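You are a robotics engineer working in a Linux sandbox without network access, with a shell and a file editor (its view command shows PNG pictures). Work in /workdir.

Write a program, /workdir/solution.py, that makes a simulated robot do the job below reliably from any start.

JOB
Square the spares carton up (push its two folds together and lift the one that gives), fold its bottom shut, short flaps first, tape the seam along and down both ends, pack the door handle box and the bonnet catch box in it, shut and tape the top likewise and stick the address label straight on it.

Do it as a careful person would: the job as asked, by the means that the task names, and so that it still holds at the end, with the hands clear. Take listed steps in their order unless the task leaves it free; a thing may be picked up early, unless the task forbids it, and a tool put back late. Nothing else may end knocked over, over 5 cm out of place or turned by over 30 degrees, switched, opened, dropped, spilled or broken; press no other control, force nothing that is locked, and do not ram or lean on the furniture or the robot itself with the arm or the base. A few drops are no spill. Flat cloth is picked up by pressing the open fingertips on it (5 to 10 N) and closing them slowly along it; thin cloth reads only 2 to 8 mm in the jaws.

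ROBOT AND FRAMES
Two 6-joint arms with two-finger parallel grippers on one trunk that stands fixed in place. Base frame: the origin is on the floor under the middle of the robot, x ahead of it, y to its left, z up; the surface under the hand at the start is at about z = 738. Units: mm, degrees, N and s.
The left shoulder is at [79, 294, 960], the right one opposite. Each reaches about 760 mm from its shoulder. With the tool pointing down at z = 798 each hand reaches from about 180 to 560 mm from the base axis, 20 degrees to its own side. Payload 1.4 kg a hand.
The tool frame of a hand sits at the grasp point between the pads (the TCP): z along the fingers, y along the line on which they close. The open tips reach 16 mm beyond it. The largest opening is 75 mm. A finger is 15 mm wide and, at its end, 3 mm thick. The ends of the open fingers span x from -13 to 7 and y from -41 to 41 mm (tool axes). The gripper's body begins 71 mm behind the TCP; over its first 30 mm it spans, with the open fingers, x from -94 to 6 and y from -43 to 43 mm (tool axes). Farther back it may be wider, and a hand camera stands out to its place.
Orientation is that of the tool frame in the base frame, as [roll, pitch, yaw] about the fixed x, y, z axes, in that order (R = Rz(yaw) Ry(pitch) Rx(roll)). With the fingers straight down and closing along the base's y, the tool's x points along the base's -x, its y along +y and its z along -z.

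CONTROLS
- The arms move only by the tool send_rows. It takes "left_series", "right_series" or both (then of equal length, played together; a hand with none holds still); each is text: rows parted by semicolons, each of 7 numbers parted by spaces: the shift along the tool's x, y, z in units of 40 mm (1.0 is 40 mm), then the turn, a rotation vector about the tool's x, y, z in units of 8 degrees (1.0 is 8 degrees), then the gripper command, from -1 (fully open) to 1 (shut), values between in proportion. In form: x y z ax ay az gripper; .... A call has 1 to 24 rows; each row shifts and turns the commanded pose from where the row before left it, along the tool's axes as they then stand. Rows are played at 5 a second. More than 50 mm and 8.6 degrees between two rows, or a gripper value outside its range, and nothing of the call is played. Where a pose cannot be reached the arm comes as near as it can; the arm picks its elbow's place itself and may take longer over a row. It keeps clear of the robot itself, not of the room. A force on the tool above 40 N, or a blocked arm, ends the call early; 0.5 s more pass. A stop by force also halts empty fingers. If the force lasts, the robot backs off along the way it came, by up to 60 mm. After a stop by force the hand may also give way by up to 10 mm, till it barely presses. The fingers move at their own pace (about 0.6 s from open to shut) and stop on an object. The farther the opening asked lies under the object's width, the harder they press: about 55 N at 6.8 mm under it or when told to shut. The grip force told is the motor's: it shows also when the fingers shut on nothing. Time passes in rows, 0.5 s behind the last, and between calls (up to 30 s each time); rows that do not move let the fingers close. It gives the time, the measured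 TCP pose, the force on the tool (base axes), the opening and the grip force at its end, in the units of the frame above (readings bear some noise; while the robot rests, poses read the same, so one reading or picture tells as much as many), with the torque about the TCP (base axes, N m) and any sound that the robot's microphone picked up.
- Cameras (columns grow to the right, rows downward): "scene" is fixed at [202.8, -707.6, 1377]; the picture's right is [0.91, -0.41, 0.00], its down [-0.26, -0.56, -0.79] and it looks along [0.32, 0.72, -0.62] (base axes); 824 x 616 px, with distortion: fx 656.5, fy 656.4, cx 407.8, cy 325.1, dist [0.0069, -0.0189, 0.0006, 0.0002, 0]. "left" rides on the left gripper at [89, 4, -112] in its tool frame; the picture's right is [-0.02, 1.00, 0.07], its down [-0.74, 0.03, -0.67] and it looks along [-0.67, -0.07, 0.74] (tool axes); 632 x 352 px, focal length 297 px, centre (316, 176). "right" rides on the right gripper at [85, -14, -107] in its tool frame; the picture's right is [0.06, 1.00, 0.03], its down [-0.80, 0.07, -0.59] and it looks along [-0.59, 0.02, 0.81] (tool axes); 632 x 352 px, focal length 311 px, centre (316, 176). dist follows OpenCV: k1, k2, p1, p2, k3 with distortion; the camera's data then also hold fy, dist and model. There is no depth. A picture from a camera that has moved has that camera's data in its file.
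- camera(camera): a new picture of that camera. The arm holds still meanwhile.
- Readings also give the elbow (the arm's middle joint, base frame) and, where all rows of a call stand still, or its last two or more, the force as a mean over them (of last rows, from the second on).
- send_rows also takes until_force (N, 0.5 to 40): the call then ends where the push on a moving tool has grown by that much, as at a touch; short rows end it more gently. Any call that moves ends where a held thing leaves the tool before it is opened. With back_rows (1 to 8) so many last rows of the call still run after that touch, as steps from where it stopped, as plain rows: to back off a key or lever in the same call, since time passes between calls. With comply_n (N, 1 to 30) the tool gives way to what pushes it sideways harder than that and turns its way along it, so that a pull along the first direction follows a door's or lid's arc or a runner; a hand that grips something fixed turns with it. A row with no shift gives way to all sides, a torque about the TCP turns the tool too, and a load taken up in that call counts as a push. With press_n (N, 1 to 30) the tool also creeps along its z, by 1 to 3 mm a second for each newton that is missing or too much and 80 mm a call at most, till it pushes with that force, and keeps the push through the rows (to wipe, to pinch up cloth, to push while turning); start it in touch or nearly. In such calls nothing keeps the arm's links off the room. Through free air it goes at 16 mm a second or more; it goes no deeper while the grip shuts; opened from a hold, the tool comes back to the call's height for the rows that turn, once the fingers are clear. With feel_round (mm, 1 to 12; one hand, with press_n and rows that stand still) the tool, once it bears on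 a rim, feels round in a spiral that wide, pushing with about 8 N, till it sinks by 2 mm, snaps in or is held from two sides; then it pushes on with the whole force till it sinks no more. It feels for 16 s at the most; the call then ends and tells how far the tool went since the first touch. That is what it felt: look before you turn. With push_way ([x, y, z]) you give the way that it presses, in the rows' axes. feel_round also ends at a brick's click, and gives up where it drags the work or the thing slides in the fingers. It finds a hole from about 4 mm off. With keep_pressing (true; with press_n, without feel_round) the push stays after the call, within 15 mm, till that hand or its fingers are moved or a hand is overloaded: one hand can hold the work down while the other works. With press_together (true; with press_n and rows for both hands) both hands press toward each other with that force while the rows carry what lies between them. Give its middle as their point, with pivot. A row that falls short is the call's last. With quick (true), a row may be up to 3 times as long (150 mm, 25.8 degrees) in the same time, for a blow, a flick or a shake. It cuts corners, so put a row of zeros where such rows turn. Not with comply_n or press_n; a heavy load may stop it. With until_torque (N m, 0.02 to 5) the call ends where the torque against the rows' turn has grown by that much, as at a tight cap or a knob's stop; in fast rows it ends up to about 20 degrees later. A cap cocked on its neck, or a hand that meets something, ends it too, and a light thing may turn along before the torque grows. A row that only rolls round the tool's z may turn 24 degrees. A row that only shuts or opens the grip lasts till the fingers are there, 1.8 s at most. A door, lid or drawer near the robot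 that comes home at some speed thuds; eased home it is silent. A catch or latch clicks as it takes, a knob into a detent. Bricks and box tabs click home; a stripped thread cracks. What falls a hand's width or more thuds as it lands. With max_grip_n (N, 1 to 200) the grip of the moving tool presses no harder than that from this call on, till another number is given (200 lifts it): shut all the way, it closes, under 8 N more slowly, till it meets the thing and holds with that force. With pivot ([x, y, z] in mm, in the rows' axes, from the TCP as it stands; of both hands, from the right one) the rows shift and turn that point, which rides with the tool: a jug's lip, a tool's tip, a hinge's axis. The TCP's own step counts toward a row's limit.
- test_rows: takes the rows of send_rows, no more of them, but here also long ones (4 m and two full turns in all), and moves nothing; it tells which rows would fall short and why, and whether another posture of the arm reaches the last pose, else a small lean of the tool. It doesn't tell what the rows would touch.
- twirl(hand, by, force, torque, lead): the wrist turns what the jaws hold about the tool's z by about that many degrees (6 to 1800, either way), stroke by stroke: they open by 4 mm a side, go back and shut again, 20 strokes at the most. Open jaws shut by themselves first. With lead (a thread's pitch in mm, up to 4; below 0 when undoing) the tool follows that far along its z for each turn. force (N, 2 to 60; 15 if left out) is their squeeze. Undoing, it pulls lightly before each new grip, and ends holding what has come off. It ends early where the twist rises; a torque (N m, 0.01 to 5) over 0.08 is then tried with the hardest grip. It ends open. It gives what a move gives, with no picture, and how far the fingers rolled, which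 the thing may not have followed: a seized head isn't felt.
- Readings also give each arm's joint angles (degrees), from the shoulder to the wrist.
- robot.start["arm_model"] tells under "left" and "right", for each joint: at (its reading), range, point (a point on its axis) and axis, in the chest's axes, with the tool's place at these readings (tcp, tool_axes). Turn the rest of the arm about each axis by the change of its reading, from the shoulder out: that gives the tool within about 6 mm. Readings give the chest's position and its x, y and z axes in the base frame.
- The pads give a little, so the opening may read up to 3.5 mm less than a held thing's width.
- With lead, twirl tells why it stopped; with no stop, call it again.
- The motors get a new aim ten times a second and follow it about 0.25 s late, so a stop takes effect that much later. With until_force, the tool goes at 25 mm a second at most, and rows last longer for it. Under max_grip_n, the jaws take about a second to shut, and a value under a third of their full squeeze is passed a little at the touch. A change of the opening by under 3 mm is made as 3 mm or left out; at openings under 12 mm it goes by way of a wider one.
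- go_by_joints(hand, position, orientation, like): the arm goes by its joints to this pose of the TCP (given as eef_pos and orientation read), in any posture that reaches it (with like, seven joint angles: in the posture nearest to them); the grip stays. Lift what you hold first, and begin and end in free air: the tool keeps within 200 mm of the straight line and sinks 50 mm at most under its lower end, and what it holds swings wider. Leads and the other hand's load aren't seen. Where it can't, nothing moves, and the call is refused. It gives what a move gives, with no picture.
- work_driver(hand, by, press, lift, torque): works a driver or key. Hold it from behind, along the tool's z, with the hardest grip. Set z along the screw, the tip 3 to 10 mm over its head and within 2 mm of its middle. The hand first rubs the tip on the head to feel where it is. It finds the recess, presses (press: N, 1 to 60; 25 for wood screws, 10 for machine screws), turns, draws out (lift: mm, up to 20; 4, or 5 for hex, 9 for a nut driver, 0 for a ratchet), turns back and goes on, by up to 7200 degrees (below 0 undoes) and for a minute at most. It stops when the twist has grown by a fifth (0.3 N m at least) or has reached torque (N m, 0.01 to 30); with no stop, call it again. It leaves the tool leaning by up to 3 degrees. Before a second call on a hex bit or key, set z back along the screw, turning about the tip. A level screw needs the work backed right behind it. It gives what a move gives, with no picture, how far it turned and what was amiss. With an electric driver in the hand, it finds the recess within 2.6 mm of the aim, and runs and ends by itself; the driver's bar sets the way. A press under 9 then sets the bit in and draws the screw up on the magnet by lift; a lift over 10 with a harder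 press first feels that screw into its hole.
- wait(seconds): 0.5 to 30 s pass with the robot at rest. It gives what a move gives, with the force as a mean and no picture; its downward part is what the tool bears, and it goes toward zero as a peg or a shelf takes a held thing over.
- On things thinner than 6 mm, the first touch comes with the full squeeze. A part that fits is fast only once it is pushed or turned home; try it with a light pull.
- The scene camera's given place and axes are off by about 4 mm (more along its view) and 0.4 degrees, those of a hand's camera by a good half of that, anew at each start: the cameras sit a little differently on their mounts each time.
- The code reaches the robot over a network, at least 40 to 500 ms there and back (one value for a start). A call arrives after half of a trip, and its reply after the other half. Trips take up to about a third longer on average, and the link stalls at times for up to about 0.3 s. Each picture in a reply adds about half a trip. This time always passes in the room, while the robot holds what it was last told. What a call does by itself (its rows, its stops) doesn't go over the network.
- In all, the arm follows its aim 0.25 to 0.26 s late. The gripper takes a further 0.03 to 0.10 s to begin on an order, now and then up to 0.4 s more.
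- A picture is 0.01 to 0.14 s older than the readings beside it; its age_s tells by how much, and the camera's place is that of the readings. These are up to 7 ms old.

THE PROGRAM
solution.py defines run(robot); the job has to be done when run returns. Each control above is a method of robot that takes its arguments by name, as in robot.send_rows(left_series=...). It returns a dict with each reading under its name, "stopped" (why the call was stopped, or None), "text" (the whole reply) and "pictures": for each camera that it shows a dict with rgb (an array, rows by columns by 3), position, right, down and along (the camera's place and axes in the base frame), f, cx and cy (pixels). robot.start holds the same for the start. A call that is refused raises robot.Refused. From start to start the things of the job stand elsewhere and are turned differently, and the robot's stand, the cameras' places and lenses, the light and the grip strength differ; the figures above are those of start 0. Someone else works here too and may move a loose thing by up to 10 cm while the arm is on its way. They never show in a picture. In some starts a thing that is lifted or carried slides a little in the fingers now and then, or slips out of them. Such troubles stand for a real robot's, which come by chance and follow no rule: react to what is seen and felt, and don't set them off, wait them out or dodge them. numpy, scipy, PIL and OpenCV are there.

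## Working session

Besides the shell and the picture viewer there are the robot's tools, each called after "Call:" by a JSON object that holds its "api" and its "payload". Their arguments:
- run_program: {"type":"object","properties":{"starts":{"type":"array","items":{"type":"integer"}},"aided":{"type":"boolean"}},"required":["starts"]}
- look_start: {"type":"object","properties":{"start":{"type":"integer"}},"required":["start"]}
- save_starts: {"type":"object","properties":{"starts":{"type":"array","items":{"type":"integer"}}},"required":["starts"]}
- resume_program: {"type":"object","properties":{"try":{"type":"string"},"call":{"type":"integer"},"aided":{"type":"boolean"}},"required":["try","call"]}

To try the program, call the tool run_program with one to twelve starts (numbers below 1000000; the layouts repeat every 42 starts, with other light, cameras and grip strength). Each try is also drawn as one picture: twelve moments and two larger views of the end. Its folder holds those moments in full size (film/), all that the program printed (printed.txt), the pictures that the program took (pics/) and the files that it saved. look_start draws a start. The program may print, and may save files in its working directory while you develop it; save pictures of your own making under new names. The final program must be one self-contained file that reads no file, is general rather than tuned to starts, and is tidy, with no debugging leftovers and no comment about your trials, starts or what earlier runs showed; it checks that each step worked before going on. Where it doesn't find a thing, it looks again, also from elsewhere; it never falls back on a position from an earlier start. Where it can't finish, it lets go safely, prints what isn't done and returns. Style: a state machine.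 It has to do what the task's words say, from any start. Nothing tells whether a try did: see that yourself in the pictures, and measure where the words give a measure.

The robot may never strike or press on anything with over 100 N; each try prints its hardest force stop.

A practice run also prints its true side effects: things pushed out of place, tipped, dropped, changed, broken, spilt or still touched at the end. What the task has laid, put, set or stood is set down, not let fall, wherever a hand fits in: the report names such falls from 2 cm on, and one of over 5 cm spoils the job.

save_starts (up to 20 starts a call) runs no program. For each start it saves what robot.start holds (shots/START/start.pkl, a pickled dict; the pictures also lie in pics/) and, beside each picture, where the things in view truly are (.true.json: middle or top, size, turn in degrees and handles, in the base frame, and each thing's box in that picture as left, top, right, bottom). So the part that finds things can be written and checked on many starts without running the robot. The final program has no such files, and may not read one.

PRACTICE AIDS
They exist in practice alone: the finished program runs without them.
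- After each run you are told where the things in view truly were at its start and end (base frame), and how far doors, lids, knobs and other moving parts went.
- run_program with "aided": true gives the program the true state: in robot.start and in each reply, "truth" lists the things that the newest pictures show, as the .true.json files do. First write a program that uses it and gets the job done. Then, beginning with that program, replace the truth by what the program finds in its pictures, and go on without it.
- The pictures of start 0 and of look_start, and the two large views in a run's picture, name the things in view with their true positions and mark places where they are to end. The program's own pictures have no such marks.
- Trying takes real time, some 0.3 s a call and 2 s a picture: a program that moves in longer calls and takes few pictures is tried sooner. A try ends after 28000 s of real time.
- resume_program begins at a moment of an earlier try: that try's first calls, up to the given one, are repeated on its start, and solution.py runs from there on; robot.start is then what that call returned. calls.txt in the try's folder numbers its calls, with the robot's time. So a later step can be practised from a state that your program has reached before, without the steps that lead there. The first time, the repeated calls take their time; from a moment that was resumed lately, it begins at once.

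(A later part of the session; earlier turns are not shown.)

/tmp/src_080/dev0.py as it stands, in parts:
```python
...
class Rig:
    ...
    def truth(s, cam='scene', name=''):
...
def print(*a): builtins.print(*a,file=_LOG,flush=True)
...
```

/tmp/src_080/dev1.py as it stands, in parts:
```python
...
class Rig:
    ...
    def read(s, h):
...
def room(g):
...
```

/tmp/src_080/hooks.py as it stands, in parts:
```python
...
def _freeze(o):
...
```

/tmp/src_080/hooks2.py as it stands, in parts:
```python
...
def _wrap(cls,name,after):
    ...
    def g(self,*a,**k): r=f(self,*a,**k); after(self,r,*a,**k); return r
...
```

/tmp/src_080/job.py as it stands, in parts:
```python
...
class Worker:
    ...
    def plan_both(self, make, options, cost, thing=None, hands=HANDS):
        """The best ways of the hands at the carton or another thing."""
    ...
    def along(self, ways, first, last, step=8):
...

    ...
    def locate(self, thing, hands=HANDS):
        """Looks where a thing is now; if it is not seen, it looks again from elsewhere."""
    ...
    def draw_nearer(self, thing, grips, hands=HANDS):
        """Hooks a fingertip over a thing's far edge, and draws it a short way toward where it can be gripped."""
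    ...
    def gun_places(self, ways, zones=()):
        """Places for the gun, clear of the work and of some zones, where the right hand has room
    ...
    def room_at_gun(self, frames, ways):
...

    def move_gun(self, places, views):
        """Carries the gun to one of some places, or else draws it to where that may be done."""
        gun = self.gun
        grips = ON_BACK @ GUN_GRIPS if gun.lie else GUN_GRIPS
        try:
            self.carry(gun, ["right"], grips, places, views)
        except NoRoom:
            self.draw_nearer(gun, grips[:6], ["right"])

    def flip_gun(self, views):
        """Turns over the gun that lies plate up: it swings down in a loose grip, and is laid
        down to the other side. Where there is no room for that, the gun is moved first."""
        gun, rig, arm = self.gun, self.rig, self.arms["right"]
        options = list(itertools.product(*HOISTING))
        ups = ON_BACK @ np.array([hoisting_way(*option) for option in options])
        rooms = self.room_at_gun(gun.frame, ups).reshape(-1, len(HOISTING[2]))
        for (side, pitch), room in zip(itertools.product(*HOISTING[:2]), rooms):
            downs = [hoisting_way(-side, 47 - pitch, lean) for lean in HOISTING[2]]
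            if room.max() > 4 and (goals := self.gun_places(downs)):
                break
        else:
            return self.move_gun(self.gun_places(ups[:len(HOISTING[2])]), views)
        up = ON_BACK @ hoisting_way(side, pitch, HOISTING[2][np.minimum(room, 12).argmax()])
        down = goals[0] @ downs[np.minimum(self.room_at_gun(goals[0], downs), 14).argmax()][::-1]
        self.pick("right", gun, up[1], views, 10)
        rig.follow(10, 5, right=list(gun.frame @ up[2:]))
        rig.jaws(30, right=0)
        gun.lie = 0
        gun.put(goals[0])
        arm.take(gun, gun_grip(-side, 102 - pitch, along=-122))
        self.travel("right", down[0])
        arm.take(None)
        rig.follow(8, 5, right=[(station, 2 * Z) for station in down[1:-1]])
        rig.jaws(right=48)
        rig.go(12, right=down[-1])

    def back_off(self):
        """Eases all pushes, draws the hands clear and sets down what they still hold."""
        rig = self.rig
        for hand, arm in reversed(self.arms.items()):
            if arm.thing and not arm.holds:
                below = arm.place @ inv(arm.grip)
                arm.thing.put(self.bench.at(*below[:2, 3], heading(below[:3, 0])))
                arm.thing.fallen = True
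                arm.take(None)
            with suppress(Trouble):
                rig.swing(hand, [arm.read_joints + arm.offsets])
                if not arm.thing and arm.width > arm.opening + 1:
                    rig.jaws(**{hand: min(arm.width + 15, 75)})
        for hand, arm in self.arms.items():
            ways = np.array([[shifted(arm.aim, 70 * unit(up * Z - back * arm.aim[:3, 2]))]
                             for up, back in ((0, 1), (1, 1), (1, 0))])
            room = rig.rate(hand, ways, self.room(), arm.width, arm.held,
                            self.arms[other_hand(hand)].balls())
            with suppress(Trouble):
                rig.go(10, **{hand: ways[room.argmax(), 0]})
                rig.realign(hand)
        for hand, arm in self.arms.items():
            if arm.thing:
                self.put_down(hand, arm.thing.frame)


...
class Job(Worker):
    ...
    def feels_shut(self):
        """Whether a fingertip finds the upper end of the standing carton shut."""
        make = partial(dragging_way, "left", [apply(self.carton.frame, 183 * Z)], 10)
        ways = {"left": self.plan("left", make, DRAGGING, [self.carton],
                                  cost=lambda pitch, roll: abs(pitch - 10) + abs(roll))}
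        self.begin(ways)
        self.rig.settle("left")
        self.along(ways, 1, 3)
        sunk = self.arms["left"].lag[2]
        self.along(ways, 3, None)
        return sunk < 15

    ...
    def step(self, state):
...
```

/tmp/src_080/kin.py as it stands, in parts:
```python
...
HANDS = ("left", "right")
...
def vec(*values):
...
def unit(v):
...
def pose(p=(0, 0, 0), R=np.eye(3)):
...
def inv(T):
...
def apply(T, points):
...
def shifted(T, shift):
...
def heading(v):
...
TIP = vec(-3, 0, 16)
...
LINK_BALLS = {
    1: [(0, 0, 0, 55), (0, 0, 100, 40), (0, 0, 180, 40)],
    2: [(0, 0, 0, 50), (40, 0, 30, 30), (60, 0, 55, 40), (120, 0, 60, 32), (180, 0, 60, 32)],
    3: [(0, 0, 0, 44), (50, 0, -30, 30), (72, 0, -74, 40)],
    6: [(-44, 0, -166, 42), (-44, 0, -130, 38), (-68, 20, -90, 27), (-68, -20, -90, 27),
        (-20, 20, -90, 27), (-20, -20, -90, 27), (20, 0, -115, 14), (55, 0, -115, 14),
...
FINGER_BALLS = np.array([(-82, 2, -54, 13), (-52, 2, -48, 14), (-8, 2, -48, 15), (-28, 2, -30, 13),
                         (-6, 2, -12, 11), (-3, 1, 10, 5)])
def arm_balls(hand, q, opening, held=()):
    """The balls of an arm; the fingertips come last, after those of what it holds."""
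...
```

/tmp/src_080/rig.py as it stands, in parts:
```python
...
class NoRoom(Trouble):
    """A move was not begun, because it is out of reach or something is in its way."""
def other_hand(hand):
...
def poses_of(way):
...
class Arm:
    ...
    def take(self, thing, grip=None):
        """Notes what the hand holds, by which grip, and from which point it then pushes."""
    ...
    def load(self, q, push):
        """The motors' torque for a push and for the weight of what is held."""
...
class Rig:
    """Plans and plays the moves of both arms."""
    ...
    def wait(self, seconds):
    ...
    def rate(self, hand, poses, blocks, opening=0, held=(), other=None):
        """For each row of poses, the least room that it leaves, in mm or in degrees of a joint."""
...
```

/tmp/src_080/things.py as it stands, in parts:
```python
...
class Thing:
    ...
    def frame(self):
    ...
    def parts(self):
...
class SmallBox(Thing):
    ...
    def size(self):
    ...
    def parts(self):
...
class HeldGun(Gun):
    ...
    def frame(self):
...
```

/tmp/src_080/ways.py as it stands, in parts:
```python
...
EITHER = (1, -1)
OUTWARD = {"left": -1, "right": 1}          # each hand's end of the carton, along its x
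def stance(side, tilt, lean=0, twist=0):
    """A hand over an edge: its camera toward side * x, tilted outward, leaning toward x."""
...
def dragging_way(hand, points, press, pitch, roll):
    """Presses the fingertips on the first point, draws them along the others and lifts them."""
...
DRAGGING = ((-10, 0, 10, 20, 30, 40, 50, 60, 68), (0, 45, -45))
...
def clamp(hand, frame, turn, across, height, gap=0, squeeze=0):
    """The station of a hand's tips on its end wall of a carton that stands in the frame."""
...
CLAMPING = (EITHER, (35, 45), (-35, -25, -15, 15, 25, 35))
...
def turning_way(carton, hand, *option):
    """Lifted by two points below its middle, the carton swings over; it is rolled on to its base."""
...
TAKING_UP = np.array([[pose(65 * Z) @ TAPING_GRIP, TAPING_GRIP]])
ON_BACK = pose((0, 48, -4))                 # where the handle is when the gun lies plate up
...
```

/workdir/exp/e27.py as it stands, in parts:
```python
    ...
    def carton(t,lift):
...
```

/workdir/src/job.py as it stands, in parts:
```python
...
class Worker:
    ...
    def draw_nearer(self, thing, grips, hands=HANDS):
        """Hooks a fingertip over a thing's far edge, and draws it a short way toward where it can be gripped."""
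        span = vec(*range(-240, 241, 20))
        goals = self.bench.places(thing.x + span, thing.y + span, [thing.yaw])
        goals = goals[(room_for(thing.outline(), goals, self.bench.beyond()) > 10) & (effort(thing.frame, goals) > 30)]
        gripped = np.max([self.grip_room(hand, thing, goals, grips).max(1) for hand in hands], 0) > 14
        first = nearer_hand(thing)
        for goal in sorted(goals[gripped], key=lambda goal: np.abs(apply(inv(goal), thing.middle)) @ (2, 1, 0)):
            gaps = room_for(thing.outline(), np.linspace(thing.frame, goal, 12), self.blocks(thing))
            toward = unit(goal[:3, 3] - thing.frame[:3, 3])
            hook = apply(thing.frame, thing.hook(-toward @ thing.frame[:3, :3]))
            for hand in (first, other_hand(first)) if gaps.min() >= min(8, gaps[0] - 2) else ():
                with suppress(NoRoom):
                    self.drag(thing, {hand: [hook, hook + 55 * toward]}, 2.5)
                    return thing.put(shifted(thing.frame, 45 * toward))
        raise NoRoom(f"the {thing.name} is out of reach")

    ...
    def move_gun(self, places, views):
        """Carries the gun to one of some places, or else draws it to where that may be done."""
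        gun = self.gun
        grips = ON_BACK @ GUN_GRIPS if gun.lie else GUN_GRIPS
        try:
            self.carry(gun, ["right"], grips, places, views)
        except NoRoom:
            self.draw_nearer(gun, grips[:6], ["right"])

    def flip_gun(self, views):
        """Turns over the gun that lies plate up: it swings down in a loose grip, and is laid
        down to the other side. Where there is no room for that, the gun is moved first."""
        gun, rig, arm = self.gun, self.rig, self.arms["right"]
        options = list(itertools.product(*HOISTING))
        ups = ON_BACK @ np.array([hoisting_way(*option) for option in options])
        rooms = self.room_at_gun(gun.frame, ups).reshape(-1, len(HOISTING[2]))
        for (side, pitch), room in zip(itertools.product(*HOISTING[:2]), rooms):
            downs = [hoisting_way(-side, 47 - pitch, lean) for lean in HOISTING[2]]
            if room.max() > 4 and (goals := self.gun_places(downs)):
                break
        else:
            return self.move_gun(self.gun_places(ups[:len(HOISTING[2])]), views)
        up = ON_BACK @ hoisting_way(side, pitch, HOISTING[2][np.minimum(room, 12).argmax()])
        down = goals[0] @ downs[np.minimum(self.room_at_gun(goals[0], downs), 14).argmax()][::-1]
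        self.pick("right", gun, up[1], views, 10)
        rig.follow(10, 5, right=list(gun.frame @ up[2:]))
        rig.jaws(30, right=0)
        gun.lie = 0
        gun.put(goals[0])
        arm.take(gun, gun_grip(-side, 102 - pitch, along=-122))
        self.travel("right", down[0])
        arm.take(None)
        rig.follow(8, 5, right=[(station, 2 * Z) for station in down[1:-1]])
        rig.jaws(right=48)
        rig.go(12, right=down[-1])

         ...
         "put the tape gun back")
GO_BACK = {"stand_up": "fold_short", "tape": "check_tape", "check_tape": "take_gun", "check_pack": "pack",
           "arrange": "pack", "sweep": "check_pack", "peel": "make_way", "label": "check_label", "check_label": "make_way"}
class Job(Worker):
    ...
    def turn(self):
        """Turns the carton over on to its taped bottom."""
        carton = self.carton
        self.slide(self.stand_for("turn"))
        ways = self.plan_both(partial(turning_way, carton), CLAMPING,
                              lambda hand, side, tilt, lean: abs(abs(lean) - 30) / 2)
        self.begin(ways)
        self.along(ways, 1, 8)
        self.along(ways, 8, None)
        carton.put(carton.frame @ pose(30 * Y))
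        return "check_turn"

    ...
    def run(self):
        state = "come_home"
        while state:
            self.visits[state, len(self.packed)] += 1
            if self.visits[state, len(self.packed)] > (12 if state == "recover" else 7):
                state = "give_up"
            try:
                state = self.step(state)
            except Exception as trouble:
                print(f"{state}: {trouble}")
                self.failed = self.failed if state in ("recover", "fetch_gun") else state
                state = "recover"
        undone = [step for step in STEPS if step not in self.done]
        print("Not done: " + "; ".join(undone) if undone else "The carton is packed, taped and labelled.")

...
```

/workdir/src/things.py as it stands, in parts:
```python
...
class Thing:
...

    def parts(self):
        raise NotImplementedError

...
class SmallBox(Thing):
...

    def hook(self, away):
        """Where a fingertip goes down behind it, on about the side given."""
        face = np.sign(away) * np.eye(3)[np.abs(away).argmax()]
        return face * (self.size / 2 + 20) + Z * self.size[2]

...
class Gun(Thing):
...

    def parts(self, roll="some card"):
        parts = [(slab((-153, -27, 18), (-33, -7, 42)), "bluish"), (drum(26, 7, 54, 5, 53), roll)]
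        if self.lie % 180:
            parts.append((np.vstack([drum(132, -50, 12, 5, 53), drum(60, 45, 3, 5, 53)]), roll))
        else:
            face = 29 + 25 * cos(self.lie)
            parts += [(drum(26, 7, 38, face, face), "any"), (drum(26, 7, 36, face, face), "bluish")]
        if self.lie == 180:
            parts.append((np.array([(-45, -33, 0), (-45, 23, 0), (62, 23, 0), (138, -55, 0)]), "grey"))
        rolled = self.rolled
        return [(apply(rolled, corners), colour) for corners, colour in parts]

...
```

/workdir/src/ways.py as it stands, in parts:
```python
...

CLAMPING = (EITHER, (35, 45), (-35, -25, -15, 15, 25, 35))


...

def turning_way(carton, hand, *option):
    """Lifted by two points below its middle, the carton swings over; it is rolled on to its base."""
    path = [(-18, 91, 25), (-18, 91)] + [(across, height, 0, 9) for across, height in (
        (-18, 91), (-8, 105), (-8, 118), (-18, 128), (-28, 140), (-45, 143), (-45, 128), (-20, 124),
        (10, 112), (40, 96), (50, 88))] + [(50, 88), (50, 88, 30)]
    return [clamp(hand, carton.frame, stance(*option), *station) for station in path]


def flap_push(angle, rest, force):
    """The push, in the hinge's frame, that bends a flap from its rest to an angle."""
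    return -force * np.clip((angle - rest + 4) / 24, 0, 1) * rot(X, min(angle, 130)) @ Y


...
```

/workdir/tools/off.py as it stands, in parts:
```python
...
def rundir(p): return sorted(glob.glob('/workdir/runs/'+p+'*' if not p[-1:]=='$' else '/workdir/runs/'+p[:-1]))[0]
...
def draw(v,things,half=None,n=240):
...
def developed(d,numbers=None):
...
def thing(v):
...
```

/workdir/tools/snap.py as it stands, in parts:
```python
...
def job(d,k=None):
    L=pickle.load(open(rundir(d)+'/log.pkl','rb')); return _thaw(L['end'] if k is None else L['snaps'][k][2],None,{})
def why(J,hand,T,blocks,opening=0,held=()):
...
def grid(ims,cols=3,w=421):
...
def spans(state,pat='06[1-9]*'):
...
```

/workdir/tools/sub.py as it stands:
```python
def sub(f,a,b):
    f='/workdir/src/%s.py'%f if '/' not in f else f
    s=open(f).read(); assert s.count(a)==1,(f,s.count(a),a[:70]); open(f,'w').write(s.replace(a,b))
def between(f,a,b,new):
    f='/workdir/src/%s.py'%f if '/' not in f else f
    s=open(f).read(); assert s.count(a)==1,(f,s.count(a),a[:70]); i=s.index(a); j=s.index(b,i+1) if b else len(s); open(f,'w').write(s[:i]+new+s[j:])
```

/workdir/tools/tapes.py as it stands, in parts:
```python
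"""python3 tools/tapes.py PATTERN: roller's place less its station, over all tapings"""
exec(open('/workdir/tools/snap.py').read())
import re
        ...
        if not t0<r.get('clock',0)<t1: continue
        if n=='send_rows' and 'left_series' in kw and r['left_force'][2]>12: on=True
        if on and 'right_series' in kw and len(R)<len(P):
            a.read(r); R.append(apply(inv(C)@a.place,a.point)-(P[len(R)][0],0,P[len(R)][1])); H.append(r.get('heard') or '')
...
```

View /workdir/v/a.png

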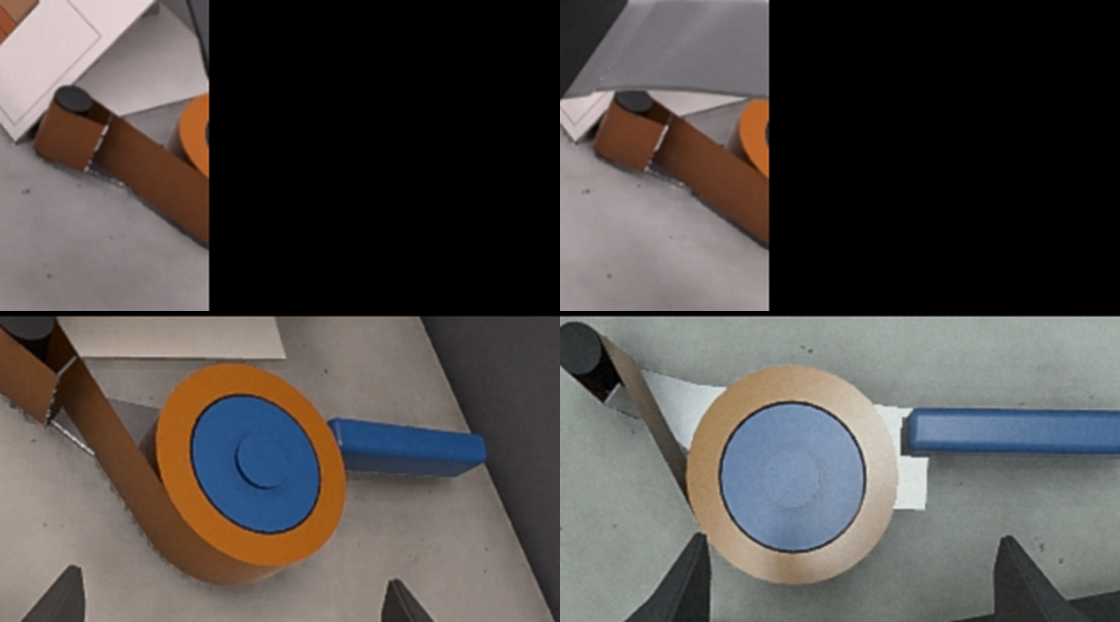

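```bash
cd /workdir && cat > /tmp/e.py <<'E'
exec(open('/workdir/tools/sub.py').read())
between('ways','def turning_way','def flap_push','''def turning_way(carton, aside, hand, *option):
    """Lifted by two points below its middle and aside of it, the carton swings over; it is then
    rolled on to its base."""
    path = [(0, 91, 25), (0, 91)] + [(across, height, 0, 7) for across, height in (
        (0, 91), (10, 105), (10, 118), (0, 128), (-10, 140), (-27, 143), (-27, 128), (-2, 124),
        (28, 112), (58, 96), (68, 88))] + [(68, 88), (68, 88, 30)]
    return [clamp(hand, carton.frame @ pose(-aside * Y), stance(*option), *station) for station in path]


''')
sub('job','''        ways = self.plan_both(partial(turning_way, carton), CLAMPING,
''','''        aside = min(10 + 11 * self.visits["turn", 0], 54)
        ways = self.plan_both(partial(turning_way, carton, aside), CLAMPING,
''')
between('things','''    def hook(self, away):
        """Where''','''    def parts(self):
        body =''','''    def hooks(self, away):
        """Where a fingertip can draw it from about the side given, and how hard it presses."""
        face = np.sign(away) * np.eye(3)[np.abs(away).argmax()]
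        return [(face * (self.size / 2 + 20) + Z * self.size[2], 2.5)]

''')
between('things','''    def hook(self, away):
        return vec(26''','''    def parts(self, roll=''','''    def hooks(self, away):
        """Behind the handle's end, behind the roll, or behind the boss of its hub."""
        hub, handle = vec(26, 7, 55), apply(self.rolled, (-130, -17, 29)) + vec(0, 32 * np.sign(away[1]), 13)
        return [(handle, 2.5)] * bool(abs(away[1]) > 0.6) + [(hub + 74 * away, 3.5), (hub + 24 * away, 7)]

''')
between('job','''            hook = apply(thing.frame, thing.hook(''','''        raise NoRoom(f"the {thing.name} is out of reach")''','''            hooks = thing.hooks(-toward @ thing.frame[:3, :3]) if gaps.min() >= min(8, gaps[0] - 2) else ()
            for (hook, press), hand in itertools.product(hooks, (first, other_hand(first))):
                with suppress(NoRoom):
                    self.drag(thing, {hand: [apply(thing.frame, hook) + far * toward for far in (0, 55)]}, press)
                    return thing.put(shifted(thing.frame, 40 * toward))
''')
sub('job','self.draw_nearer(gun, grips[:6], ["right"])','self.draw_nearer(gun, grips[:12], ["right"])')
sub('job','(12 if state == "recover" else 7)','(20 if state in MENDING else 7)')
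sub('job','state in ("recover", "fetch_gun")','state in MENDING')
sub('job','''GO_BACK = {''','''MENDING = ("recover", "fetch_gun")
GO_BACK = {''')
E
python3 /tmp/e.py; grep -n turning_way src/*.py
cat > /tmp/a.py <<'E'
exec(open('/workdir/tools/snap.py').read())
class Done(Exception): pass
for d,k in (('080_start150$',13),('078_start1$',None)):
    J=job(d,k); g=J.gun; print(d,g.x,g.y,g.yaw,g.lie)
    def drag(thing,tracks,press):
        ch=[]; f=Rig.choose; J.rig.choose=lambda *a,**kw:(ch.append(f(J.rig,*a,**kw)),ch[-1])[1]
        J.plan_both(lambda hand, *option: dragging_way(hand, tracks[hand], press, *option), DRAGGING, lambda hand, pitch, roll: abs(pitch - 10) / 4 + abs(roll) / 9, thing, tracks)
        print('  drag',[(h,apply(inv(thing.frame),t[0]).round(),(t[1]-t[0]).round()) for h,t in tracks.items()],press,ch)
    def pick(*a): print('  pick')
    def put(h,goal): print('  put',goal[:2,3],heading(goal[:3,0])); raise Done
    J.drag,J.pick,J.put_down=drag,pick,put
    try:
        for i in range(9):
            t=time.time(); J.move_gun(J.gun_places(TAKING_UP),[]); print('   %.0f %.0f t%.1f'%(g.x,g.y,time.time()-t))
    except (Done,Trouble) as e: print(repr(e))
E
python3 /tmp/a.py
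```

```text
src/job.py:805:        ways = self.plan_both(partial(turning_way, carton, aside), CLAMPING,
src/ways.py:111:def turning_way(carton, aside, hand, *option):
src/ways.py:309:             "turn": [(hand, partial(turning_way, carton, hand), CLAMPING) for hand in HANDS]}
080_start150$ 758.2588609308523 -396.0017645094709 158.63206000994944 0
  drag [('right', array([-48.,   5.,  55.]), array([-52.,  19.,   0.]))] 3.5 [(68, 45)]
   721 -382 t1.9
  drag [('right', array([-48.,   3.,  55.]), array([-52.,  17.,   0.]))] 3.5 [(60, 0)]
   683 -370 t1.8
  drag [('right', array([-43., -20.,  55.]), array([-55.,   0.,   0.]))] 3.5 [(50, 0)]
   643 -370 t1.9
  drag [('right', array([-43., -20.,  55.]), array([-55.,   0.,   0.]))] 3.5 [(40, 0)]
   603 -370 t1.9
  drag [('right', array([-43., -20.,  55.]), array([-55.,   0.,   0.]))] 3.5 [(30, 0)]
   563 -370 t1.9
  pick
  put [ 500. -480.] 50.0
Done()
078_start1$ 769.1508583362357 -592.343071397649 76.19527032972275 180
NoRoom('the tape gun is out of reach')
```

```bash
cd /workdir && cat > /tmp/e.py <<'E'
exec(open('/workdir/tools/sub.py').read())
sub('ways','partial(turning_way, carton, hand)','partial(turning_way, carton, 21, hand)')
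sub('job','183 * Z)], 10)','183 * Z)], 6)')
sub('job','return sunk < 15','return sunk < 13')
s=open('/workdir/src/job.py').read(); f=s[s.index('    def flip_gun'):s.index('    def back_off')]
import textwrap
f=textwrap.dedent(f).replace('def flip_gun','def lay_on_back').replace('ON_BACK @ ','').replace('downs = [hoisting_way','downs = [ON_BACK @ hoisting_way').replace('gun.lie = 0','gun.lie = 180').replace('arm.take(gun, gun_grip','arm.take(gun, ON_BACK @ gun_grip')
open('/workdir/exp/h2.py','w').write(f+'''
def _snap(job,state):
    job.at_state=state; job.rig.wait(.5); _SNAPS.append((state,_R.last['clock'],pickle.loads(pickle.dumps(_freeze(job))))); print(len(_SNAPS)-1,state)
def _main(job):
    global DRAGGING
    if job.at_state=='turn':
        job.visits['turn',0]=1; job.step('turn'); print(job.step('check_turn'))
    gun=job.gun; _snap(job,'x'); f=Rig.follow
    def fol(rig,*a,**ways):
        f(rig,*a,**ways); t=_R.truth.get('blue tape gun')
        if t: print('   ',_R.last['clock'],apply(inv(F)@rig.arms['right'].place,TIP).round(),'gun',apply(inv(F)@job.gauge,t['centre']).round(),t['yaw'],t['tilt'],t['clock'],'w',rig.arms['right'].width)
    Rig.follow=fol
    _wrap(Rig,'choose',lambda s,r,h,*a,**k:print('    choose',h,r))
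    F=gun.frame
    try:
        for i in range(3):
            lay_on_back(job,job.locate(gun,['right']))
            if gun.lie: break
        gun.fallen=True; job.failed='pack'; state='recover'
        for i in range(6):
            state=job.step(state)
            if state not in MENDING: break
    except Trouble as e: print('TROUBLE',e)
''')
E
python3 /tmp/e.py; python3 mk.py x=h2 r='080_start152':12
```

```text
resume 080_start152 turn 856.7 call ['466', '856.7', 's', 'wait']
```

Call:
{"api": "resume_program", "payload": {"try": "080_start152", "call": 466, "aided": true}}

```text
start 152: the program ran to its end; ended at 971 s after 56 calls; force stops 0; side effects: none; picture: runs/081_start152/film.png
truly, at the start (base frame, mm): spares carton middle [400.0, -149.0, 733.0], turned -84.0 degrees; door handle box middle [311.0, 22.0, 749.0], turned 136.0 degrees; spares carton inside top [356.0, -153.0, 809.0], turned -84.0 degrees; bonnet catch box middle [276.0, 156.0, 750.0], turned -13.0 degrees; address label middle [514.0, 130.0, 806.0], turned -84.0 degrees; spares carton back bottom flap middle [328.0, -307.0, 742.0], turned to 0.0 degrees (shut 90.0, open 0.0); spares carton right bottom flap middle [335.0, -337.0, 735.0], turned to -0.0 degrees (shut 90.0, open 0.0); spares carton back wall middle [416.0, -298.0, 742.0], turned to 178.0 degrees (shut 90.0, open 0.0); spares carton right wall middle [419.0, -328.0, 735.0], turned to 2.0 degrees (shut 90.0, open 0.0); spares carton front bottom flap middle [312.0, -158.0, 733.0], turned to 0.0 degrees (shut 90.0, open 0.0); spares carton left bottom flap middle [313.0, -128.0, 739.0], turned to 0.0 degrees (shut 90.0, open 0.0); spares carton back top flap middle [504.0, -288.0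, 742.0], turned to 0.0 degrees (shut 90.0, open 0.0); label feeder middle [540.0, 133.0, 768.0], turned -84.0 degrees; spares carton left wall middle [397.0, -119.0, 739.0], turned to 2.0 degrees (shut 90.0, open 0.0); spares carton front top flap middle [489.0, -139.0, 733.0], turned to 0.0 degrees (shut 90.0, open 0.0); spares carton left top flap middle [481.0, -110.0, 739.0], turned to 0.0 degrees (shut 90.0, open 0.0)
truly, at the end (base frame, mm): spares carton middle [398.0, -83.0, 857.0], turned -58.0 degrees; door handle box middle [309.0, 66.0, 749.0], turned -180.0 degrees; spares carton inside top [463.0, -42.0, 902.0], turned -58.0 degrees; bonnet catch box middle [276.0, 156.0, 750.0], turned -13.0 degrees; address label middle [514.0, 130.0, 806.0], turned -84.0 degrees; spares carton left bottom flap middle [427.0, 12.0, 904.0], turned to 90.0 degrees (shut 90.0, open 0.0); spares carton front bottom flap middle [430.0, -63.0, 908.0], turned to 90.3 degrees (shut 90.0, open 0.0); spares carton back bottom flap middle [499.0, -27.0, 908.0], turned to 90.3 degrees (shut 90.0, open 0.0); blue tape gun middle [482.0, -552.0, 760.0], turned 37.0 degrees; spares carton left wall middle [408.0, 46.0, 857.0], turned to 87.4 degrees (shut 90.0, open 0.0); spares carton right bottom flap middle [503.0, -102.0, 904.0], turned to 90.0 degrees (shut 90.0, open 0.0); spares carton back wall middle [532.0, -7.0, 857.0], turned to 92.6 degrees (shut 90.0, open 0.0); spares carton right wall middle [522.0, -136.0, 857.0], turned to 87.4 degrees (shut 90.0, open 0.0); spares carton left top flap middle [408.0, 46.0, 772.0], turned to 0.0 degrees (shut 90.0, open 0.0); spares carton front top flap middle [398.0, -83.0, 768.0], turned to 0.5 degrees (shut 90.0, open 0.0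); spares carton right top flap middle [522.0, -136.0, 772.0], turned to -0.0 degrees (shut 90.0, open 0.0)
truly, parts that move: spares carton back bottom flap turns from 90 (shut) to 0 (open) degrees: 0 at the start, -16.2 to 90.3 on the way, 90.3 at the end; spares carton right bottom flap turns from 90 (shut) to 0 (open) degrees: -0 at the start, -0 to 144.2 on the way, 90 at the end; spares carton back wall turns from 90 (shut) to 0 (open) degrees: 178 at the start, 45 to 178 on the way, 92.6 at the end; spares carton right wall turns from 90 (shut) to 0 (open) degrees: 2 at the start, 2 to 135 on the way, 87.4 at the end; spares carton front bottom flap turns from 90 (shut) to 0 (open) degrees: 0 at the start, -16 to 90.3 on the way, 90.3 at the end; spares carton left bottom flap turns from 90 (shut) to 0 (open) degrees: 0 at the start, -15.6 to 149.3 on the way, 90 at the end; spares carton back top flap turns from 90 (shut) to 0 (open) degrees: 0 at the start, -0.6 to 2.2 on the way, 0.8 at the end; spares carton left wall turns from 90 (shut) to 0 (open) degrees: 2 at the start, 2 to 135 on the way, 87.4 at the end
```

```bash
cd /workdir && cat $(ls -d runs/* | tail -1)/out.txt | grep -v "NOT FOUND" | cut -c1-150
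```

```text
0 turn t858 cpu0
  see carton #3 (401 -85 -56) err [ 1 -2  1] -0.5 skew 87/88 rblf 105/90 108/90 105/90 105/90 0.97
1 check_turn t918 cpu5
  see carton #6 (458 -49 -58) err [  2  -1 -72] -0.3 skew 87/87 rblf -3/90 6/90 0/90 0/90 0.97
  see carton #6 (497 -20 -58) err [ 40  28 -48] -0.5 skew 92/87 rblf 0/90 0/90 0/90 0/90 0.99
  felt [ 1.  3. -2.]
  see carton #9 (457 -50 -58) err [ 1 -2  1] -0.6 skew 87/87 rblf 99/90 105/90 114/90 105/90 0.97
turn
2 x
  see tape g #10 (480 -548 39) err [2 8 0] 1.8  0.61
CRASH TypeError("'numpy.float64' object does not support item assignment") room_at_gun:2122 rate:527
peak MB 167
```

```bash
cd /workdir && cat > tools/turn.py <<'E'
exec(open('/workdir/tools/snap.py').read())
for pat in sys.argv[1:]:
    for d,k,t0,t1 in list(spans('turn',pat))[:3]:
        J=job(d,k+1); C=J.carton.frame@pose(-30*Y); L=pickle.load(open(rundir(d)+'/log.pkl','rb')); print(d)
        both=[(kw,r) for n,kw,r in L['calls'] if t0<r.get('clock',0)<t1 and 'left_series' in kw and 'right_series' in kw]
        for kw,r in both[-3:-1]:
            for h in HANDS: J.arms[h].read(r)
            w=[t for t in r.get('truth') or [] if t['name'].endswith('left wall') or t['name'].endswith('right wall')]
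            print(' ',r['clock'],kw['left_series'].count(';')+1,*['%s F%s'%(apply(inv(C)@J.arms[h].place,TIP).round().astype(int),(vec(*r[h+'_force'])@C[:3,:3]).round().astype(int)) for h in HANDS],*[(t['name'][14],apply(inv(C)@J.gauge,t['centre']).round().astype(int).tolist()) for t in w],w and (-unit(w[0]['axis'])@C[:3,:3]).round(2).tolist())
            if kw is both[-3][0]:
                for h in HANDS:
                    c,rr=arm_balls(h,J.arms[h].read_joints+J.arms[h].offsets,0); c=apply(inv(C),c); g=OUTWARD[h]*c[:,0]-rr-108; o=[i for i in np.argsort(g) if c[i,2]<300][:9]
                    print('    ',h,[(int(i),int(g[i]),int(c[i,1]),int(c[i,2])) for i in o if i<28])
E
python3 tools/turn.py 081_start152 078_start40 080_start138 080_start158
```

```text
081_start152$
  909.5 22 [-109  -45  141] F[-6  2 -1] [106 -56 135] F[ 8  0 -1] ('l', [-107, -21, 171]) ('r', [107, -29, 168]) [-0.02, -0.13, -0.99]
     left [(10, -27, 121, 264), (14, -12, 68, 194), (20, -5, 59, 153), (21, -1, 59, 151), (22, 0, 31, 163), (26, 0, 1, 162)]
     right [(0, -162, -386, 235), (27, 13, -51, 178), (15, 15, -81, 231), (25, 16, -76, 185), (26, 17, -51, 176)]
  914.9 24 [-113   44   89] F[0 1 0] [114  44  86] F[0 0 0] ('l', [-106, 70, 126]) ('r', [109, 64, 126]) [0.0, 0.0, -1.0]
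078_start40$
  1019.0 3 [-108  -48  145] F[-9 -1 -1] [105 -44 140] F[9 2 0] ('l', [-110, -35, 175]) ('r', [104, -21, 178]) [0.01, -0.02, -1.0]
     left [(26, 14, -34, 187), (27, 18, -34, 185), (16, 19, -57, 243), (24, 20, -58, 197), (25, 23, -58, 195)]
     right [(0, -157, -384, 233), (27, 12, -39, 183), (15, 14, -71, 235), (25, 15, -65, 190), (26, 16, -39, 181)]
  1024.7 24 [-107   46   93] F[-3  0  0] [110  49  86] F[ 3 -3 -1] ('l', [-106, 63, 126]) ('r', [107, 72, 128]) [0.0, 0.0, -1.0]
080_start138$
  1109.3 23 [-109  -38  141] F[-10   2  -1] [106 -48 141] F[10 -1  0] ('l', [-103, -7, 103]) ('r', [109, -28, 94]) [-0.07, -0.85, 0.52]
     left [(10, -13, 98, 293), (14, -1, 63, 210), (26, 5, 3, 168), (20, 5, 62, 168), (22, 8, 32, 174)]
     right [(0, -167, -385, 226), (27, 14, -43, 184), (15, 16, -75, 236), (25, 17, -69, 190), (26, 17, -43, 181)]
  1114.8 24 [-109   52   93] F[-2  0  1] [111  47  87] F[ 1 -2  0] ('r', [108, 28, 52]) ('l', [-105, 51, 53]) [0.0, 0.0, 1.0]
080_start158$
  1159.9 23 [-107  -34  142] F[-8  3 -1] [107 -53 142] F[ 9 -1 -1] ('l', [-107, -45, 97]) ('r', [103, -90, 102]) [0.02, 0.15, 0.99]
     left [(10, -12, 112, 287), (14, -3, 67, 212), (26, 2, 6, 169), (20, 2, 66, 170), (22, 5, 36, 175)]
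     right [(0, -116, -360, 230), (27, 15, -47, 185), (15, 17, -78, 238), (25, 17, -73, 192), (26, 18, -47, 183)]
  1165.6 24 [-106   55   93] F[-1 -1  0] [114  48  91] F[2 1 0] ('l', [-104, 54, 51]) ('r', [106, 15, 53]) [0.0, 0.0, 1.0]
```

```bash
cd /workdir && cat > /tmp/a.py <<'E'
exec(open('/workdir/tools/snap.py').read())
B=np.vstack([LINK_BALLS[6],FINGER_BALLS[:4],FINGER_BALLS[:4]*(1,-1,1,1)])
def wall(o):
    T=clamp('left',np.eye(4),stance(*o),0,0)[0]; c=apply(T,B[:,:3]); return (-c[:,0]-B[:,3]-108).min()
for t in (22,35,45,55): print(t,[(l,int(wall((-1,t,l)))) for l in (-45,-35,-25,-15,0,15,25,35,45)])
O=(EITHER,(35,45,55),(-35,-25,-15,0,15,25,35)); OO=list(itertools.product(*O)); ok=np.array([wall(o)>9 for o in OO]); out=[]
for d,k,t0,t1 in list(spans('turn','07[5-8]*'))+list(spans('turn','080*')):
    J=job(d,k+1); c=J.carton; c.put(c.frame@pose(-30*Y))
    if J.at_state!='check_turn' or ('152' in d and k>12): continue
    r=J.rig.rate('left',np.array([poses_of(turning_way(c,21,'left',*o)) for o in OO]),J.room(c))
    i=np.argmax(np.minimum(r,10)-1000*~ok-[o[1]/100 for o in OO]); out.append('%d,%d,%d:%.0f/%.0f'%(*OO[i],r[i],r.max()))
print(*out)
E
python3 /tmp/a.py
```

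```text
22 [(-45, -10), (-35, -6), (-25, -3), (-15, -2), (0, -2), (15, -10), (25, -16), (35, -23), (45, -31)]
35 [(-45, -5), (-35, 10), (-25, 18), (-15, 17), (0, 14), (15, 8), (25, -1), (35, -11), (45, -23)]
45 [(-45, -1), (-35, 18), (-25, 25), (-15, 24), (0, 21), (15, 15), (25, 9), (35, -3), (45, -17)]
55 [(-45, 1), (-35, 24), (-25, 31), (-15, 30), (0, 26), (15, 19), (25, 13), (35, -1), (45, -16)]
-1,35,-15:22/40 1,35,0:13/45 1,35,0:16/46 1,35,0:13/38 1,35,0:14/46 1,35,0:15/47 1,35,0:15/47 1,35,0:18/35 1,35,0:19/33 1,35,0:14/47 1,35,0:21/43 1,35,0:17/43 1,35,0:11/39 1,35,0:14/47 -1,35,-25:13/53 1,35,0:17/27 1,35,0:16/47 1,35,0:16/47 -1,35,-25:16/45 1,35,0:15/37 1,35,0:20/30 1,35,0:15/46 1,35,0:21/37 -1,35,-15:22/34 1,35,15:19/38 1,35,0:17/28 1,35,0:17/47 1,35,0:18/34 1,35,0:18/46 1,35,0:12/46 1,35,0:15/40 1,35,0:20/37 1,35,0:11/28 1,35,0:13/47 1,35,0:18/28 1,35,0:12/38 1,35,0:16/46 1,35,0:13/46 1,35,0:14/47 1,35,0:18/35 1,35,0:12/34 -1,35,-15:23/43 -1,35,-15:26/48 1,35,0:15/42 1,35,0:12/33
```

```bash
cd /workdir && cat > /tmp/e.py <<'E'
exec(open('/workdir/tools/sub.py').read())
sub('ways','''CLAMPING = (EITHER, (35, 45), (-35, -25, -15, 15, 25, 35))
''','''def clamping_cost(hand, side, tilt, lean):
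    """The tips are to touch by one corner only, and the hand's flank is to stay off the wall."""
    return abs(abs(lean) - 28) + tilt / 10 + 2 * max(22 - tilt - side * lean, 0)


CLAMPING = (EITHER, (35, 45, 55), (-35, -25, -15, 15, 25, 35))
''')
sub('job','''CLAMPING,
                              lambda hand, side, tilt, lean: abs(abs(lean) - 30) / 2)''','''CLAMPING, clamping_cost)''')
sub('job','self.room_at_gun(gun.frame, ups)','self.room_at_gun(gun.frame[None], ups)')
sub('job','self.room_at_gun(goals[0], downs)','self.room_at_gun(goals[0][None], downs)')
s=open('/workdir/exp/h2.py').read().replace('room_at_gun(gun.frame, ups)','room_at_gun(gun.frame[None], ups)').replace('room_at_gun(goals[0], downs)','room_at_gun(goals[0][None], downs)'); open('/workdir/exp/h2.py','w').write(s)
E
python3 /tmp/e.py; cat > /tmp/a.py <<'E'
exec(open('/workdir/tools/snap.py').read())
out=Counter()
for d,k,t0,t1 in list(spans('turn','07[5-8]*'))+list(spans('turn','080*')):
    J=job(d,k+1); c=J.carton; c.put(c.frame@pose(-30*Y))
    if J.at_state!='check_turn' or ('152' in d and k>12): continue
    ch=[]; f=J.rig.choose; J.rig.choose=lambda *a,**kw:(ch.append(f(*a,**kw)),ch[-1])[1]
    J.plan_both(partial(turning_way, c,21), CLAMPING, clamping_cost); out[str(ch)]+=1
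    if '152' in d: print(ch)
print(out)
E
python3 /tmp/a.py;  python3 mk.py x=h2 r='080_start152':12
```

```text
[(-1, 35, -15), (1, 35, 25)]
Counter({'[(-1, 55, 25), (1, 35, 25)]': 19, '[(-1, 35, -25), (1, 35, 25)]': 9, '[(-1, 35, -15), (1, 35, 25)]': 5, '[(-1, 45, 25), (1, 35, 25)]': 4, '[(1, 35, 25), (1, 35, 35)]': 3, '[(1, 55, 25), (1, 35, 25)]': 3, '[(1, 35, 15), (1, 35, 25)]': 1, '[(1, 35, 25), (1, 35, 25)]': 1})
resume 080_start152 turn 856.7 call ['466', '856.7', 's', 'wait']
```

Call:
{"api": "resume_program", "payload": {"try": "080_start152", "call": 466, "aided": true}}

```text
start 152: the program ran to its end; ended at 1020 s after 81 calls; force stops 0; side effects: none; picture: runs/082_start152/film.png
truly, at the start (base frame, mm): spares carton middle [400.0, -149.0, 733.0], turned -84.0 degrees; door handle box middle [311.0, 22.0, 749.0], turned 136.0 degrees; spares carton inside top [356.0, -153.0, 809.0], turned -84.0 degrees; bonnet catch box middle [276.0, 156.0, 750.0], turned -13.0 degrees; address label middle [514.0, 130.0, 806.0], turned -84.0 degrees; spares carton back bottom flap middle [328.0, -307.0, 742.0], turned to 0.0 degrees (shut 90.0, open 0.0); spares carton right bottom flap middle [335.0, -337.0, 735.0], turned to -0.0 degrees (shut 90.0, open 0.0); spares carton back wall middle [416.0, -298.0, 742.0], turned to 178.0 degrees (shut 90.0, open 0.0); spares carton right wall middle [419.0, -328.0, 735.0], turned to 2.0 degrees (shut 90.0, open 0.0); spares carton front bottom flap middle [312.0, -158.0, 733.0], turned to 0.0 degrees (shut 90.0, open 0.0); spares carton left bottom flap middle [313.0, -128.0, 739.0], turned to 0.0 degrees (shut 90.0, open 0.0); spares carton back top flap middle [504.0, -288.0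, 742.0], turned to 0.0 degrees (shut 90.0, open 0.0); label feeder middle [540.0, 133.0, 768.0], turned -84.0 degrees; spares carton left wall middle [397.0, -119.0, 739.0], turned to 2.0 degrees (shut 90.0, open 0.0); spares carton front top flap middle [489.0, -139.0, 733.0], turned to 0.0 degrees (shut 90.0, open 0.0); spares carton left top flap middle [481.0, -110.0, 739.0], turned to 0.0 degrees (shut 90.0, open 0.0)
truly, at the end (base frame, mm): spares carton middle [475.0, -31.0, 886.0], turned -56.0 degrees; door handle box middle [309.0, 66.0, 749.0], turned -180.0 degrees; bonnet catch box middle [276.0, 156.0, 750.0], turned -13.0 degrees; address label middle [514.0, 130.0, 806.0], turned -84.0 degrees; blue tape gun middle [471.0, -531.0, 758.0], turned 50.0 degrees; spares carton left top flap middle [346.0, 8.0, 809.0], turned to -1.2 degrees (shut 90.0, open 0.0); spares carton left wall middle [417.0, 55.0, 809.0], turned to 87.4 degrees (shut 90.0, open 0.0); spares carton right top flap middle [466.0, -169.0, 809.0], turned to 1.5 degrees (shut 90.0, open 0.0); spares carton front top flap middle [401.0, -81.0, 886.0], turned to 0.7 degrees (shut 90.0, open 0.0); spares carton left bottom flap middle [477.0, 50.0, 811.0], turned to 90.0 degrees (shut 90.0, open 0.0); spares carton right wall middle [537.0, -122.0, 809.0], turned to 87.4 degrees (shut 90.0, open 0.0)
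truly, parts that move: spares carton back bottom flap turns from 90 (shut) to 0 (open) degrees: 0 at the start, 0 to 90.3 on the way, 90.3 at the end; spares carton right bottom flap turns from 90 (shut) to 0 (open) degrees: -0 at the start, -0 to 90 on the way, 90 at the end; spares carton back wall turns from 90 (shut) to 0 (open) degrees: 178 at the start, 92.5 to 178 on the way, 92.6 at the end; spares carton right wall turns from 90 (shut) to 0 (open) degrees: 2 at the start, 2 to 87.5 on the way, 87.4 at the end; spares carton front bottom flap turns from 90 (shut) to 0 (open) degrees: 0 at the start, 0 to 90.3 on the way, 90.2 at the end; spares carton left bottom flap turns from 90 (shut) to 0 (open) degrees: 0 at the start, 0 to 90 on the way, 90 at the end; spares carton back top flap turns from 90 (shut) to 0 (open) degrees: 0 at the start, 0 to 0.7 on the way, 0.7 at the end; spares carton left wall turns from 90 (shut) to 0 (open) degrees: 2 at the start, 2 to 87.5 on the way, 87.4 at the end
```

```bash
cd /workdir && cat $(ls -d runs/* | tail -1)/out.txt | grep -v "NOT FOUND" | cut -c1-150; python3 tools/turn.py 082_start152
```

```text
0 turn t858 cpu0
  see carton #3 (400 -84 -57) err [ 1 -1  1] -0.9 skew 87/88 rblf 105/90 108/90 111/90 105/90 0.97
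1 check_turn t919 cpu5
  see carton #6 (434 -65 -56) err [-35 -28 -23] -0.3 skew 90/87 rblf 21/90 0/90 6/90 0/90 0.92
  see carton #6 (469 -39 -56) err [ 0 -3  0] -0.5 skew 92/87 rblf 0/90 0/90 0/90 0/90 0.94
stand_up
2 x
  see tape g #7 (480 -549 39) err [2 6 0] 1.8  0.60
    951.8 [-120.  -20.   78.] gun [-12.  -4.  29.] 37.0 0 951.8 w 47.7
  see tape g #8 (479 -548 38) err [1 7 0] 0.5  0.76
  see tape g #8 (479 -549 38) err [2 7 0] 0.5  0.67
    956.0 [-120.  -20.   14.] gun [-12.  -4.  29.] 37.0 0 956.0 w 47.7
    956.8 [-120.  -13.    7.] gun [-12.  -4.  29.] 37.0 0 956.8 w 47.7
    962.4 [-111.  -17.   74.] gun [-5. -3. 66.] 37.0 16 962.4 w 21.9
    969.9 [ 60.  55. 260.] gun [ 76.  48. 164.] -29.0 84 969.9 w 21.9
    988.2 [-115.   17.   23.] gun [-7. 19. 29.] 50.0 179 988.2 w 21.9
    990.8 [-122.   18.   66.] gun [-8. 20. 27.] 50.0 176 990.8 w 48.0
3 recover t992 cpu13
    995.6 [-123.   19.  130.] gun [-8. 20. 27.] 50.0 176 995.6 w 48.0
  see tape g #9 (356 -660 -130) err [-111 -126   13] -0.7 tilt 176 0.65
  see tape g #11 (477 -540 49) err [10 -5 13] -1.3 tilt 176 0.28 lie 180
TROUBLE the tape gun was not found
peak MB 212
082_start152$
  910.9 1 [-108  -51  143] F[-6 -1  0] [108 -51 138] F[ 7  1 -1] ('l', [-107, -16, 148]) ('r', [106, -5, 147]) [0.02, -0.6, -0.8]
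     left [(26, 15, -38, 185), (27, 18, -38, 183), (16, 19, -61, 241), (24, 20, -62, 195), (25, 23, -62, 193)]
     right [(0, -158, -386, 235), (27, 15, -46, 181), (15, 16, -79, 233), (25, 18, -72, 188), (26, 18, -46, 179)]
  916.3 24 [-110   42   91] F[-1  0  0] [110  45  89] F[ 1 -2  0] ('l', [-108, 82, 78]) ('r', [105, 86, 78]) [0.01, -1.0, 0.0]
```

```bash
cd /workdir && cat > /tmp/e.py <<'E'
exec(open('/workdir/tools/sub.py').read())
sub('job','''        self.along(ways, 1, 8)
        self.along(ways, 8, None)''','''        self.along(ways, 1, 8)
        self.rig.wait(2)
        self.along(ways, 8, None)''')
E
python3 /tmp/e.py; grep "tape g" runs/082_start152/out.txt | tail -12 | cut -c1-110; cat > /tmp/a.py <<'E'
exec(open('/workdir/tools/snap.py').read())
J=job('082_start152$'); g=J.gun
L,V=developed('082_start152$',[9,10,12])
grid([v.rgb[...,::-1] for v in V.values()]+[draw(v,[g]) for v in V.values()],3,421)
E
python3 /tmp/a.py; grep -n "def shows" -A22 src/eyes.py; grep -n "def search" -A24 src/things.py | head -26
```

```text
  see tape g #9 (480 -540 50) err [13 -5 13] -0.4 tilt 176 0.19 NOT FOUND lie 180
  see tape g #9 (480 -540 50) err [13 -5 13] -0.4 tilt 176 -0.36 NOT FOUND lie 90
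  see tape g #9 (480 -540 50) err [13 -5 13] -0.4 tilt 176 -0.37 NOT FOUND lie -90
  see tape g #11 (356 -660 -130) err [-111 -126   13] -0.7 tilt 176 0.22 NOT FOUND
  see tape g #11 (477 -540 49) err [10 -5 13] -1.3 tilt 176 0.28 lie 180
  see tape g #11 (356 -660 -130) err [-111 -126   13] -0.7 tilt 176 -0.47 NOT FOUND lie 90
  see tape g #11 (356 -660 -130) err [-111 -126   13] -0.7 tilt 176 -0.54 NOT FOUND lie -90
  see tape g #13 (477 -540 49) err [10 -5 13] -1.3 tilt 176 -0.15 NOT FOUND
  see tape g #13 (477 -540 49) err [10 -5 13] -1.3 tilt 176 0.24 NOT FOUND lie 180
  see tape g #13 (477 -540 49) err [10 -5 13] -1.3 tilt 176 -0.28 NOT FOUND lie 90
  see tape g #13 (477 -540 49) err [10 -5 13] -1.3 tilt 176 -0.27 NOT FOUND lie -90
TROUBLE the tape gun was not found
101:    def shows(self, colour, window=np.s_[:]):
102-        """How well the pixels that nothing covers go with a colour, from -100 to 100."""
103-        name, sign, least, most = SHADES.get(colour, (colour, 1, -100, 100))
104-        return np.clip(sign * self.amounts[name][window], least, most) * self.free[window]
105-
106-    @cached_property
107-    def slopes(self):
108-        """How fast the logarithm of the brightness changes across and down the picture."""
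109-        return np.dstack(np.gradient(np.log(self.tints()[0] + 10))[::-1]) * self.free[..., None]
110-
111-    def without(self, things):
112-        """A copy of the picture in which some things are blanked out."""
113-        mask, view = np.zeros(self.free.shape, np.uint8), copy.copy(self)
114-        for thing in things:
115-            for corners, _ in thing.parts():
116-                corners = apply(thing.frame, corners)
117-                if self.depths(corners).min() > 10:
118-                    paint(mask, self.pixels(corners))
119-        view.free = self.free & (cv2.dilate(mask, np.ones((5, 5))) == 0)
120-        return view
121-
122-    def sample(self, image, points):
123-        """The values of an image at a grid of points of the room; zero outside the picture."""
142:    def search(self, views, reach, others=()):
143-        """Tries every place within reach of the last one, and every turn, in a view from above."""
144-        grid = np.moveaxis(np.mgrid[-reach:reach:5.0, -reach:reach:5.0, :1][..., 0], 0, -1)
145-        grid += self.frame[:3, 3]
146-        parts, charts = self.sketch(), []
147-        for corners, colour in parts:
148-            points = grid + Z * corners[:, 2].max()
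149-            charts.append(sum(view.sample(view.shows(colour), points) / 100 for view in views)
150-                          / (0.3 + sum(view.sample(view.free, points) for view in views)))
151-        taken = gaps_to_blocks((grid + Z * 15, 8), others) < 0
152-        best = -np.inf
153-        for yaw in range(0, 360, 6):
154-            drawing, score = np.zeros((101, 101), np.uint8), -9.0 * taken
155-            for number, (corners, _) in enumerate(parts, 1):
156-                paint(drawing, (corners @ rot(Z, yaw).T)[:, 1::-1] / 5 + 50, number)
157-            for number, chart in enumerate(charts, 1):
158-                part = np.float32(drawing == number)
159-                rim = cv2.dilate(part, np.ones((7, 7))) - part
160-                score += cv2.filter2D(chart, -1, part / part.sum() - 0.7 * rim / rim.sum(),
161-                                      borderType=cv2.BORDER_CONSTANT)
162-            if score.max() > best:
163-                best = score.max()
164-                self.put(level(*grid.reshape(-1, 3)[score.argmax()], yaw))
165-
166-
--
```

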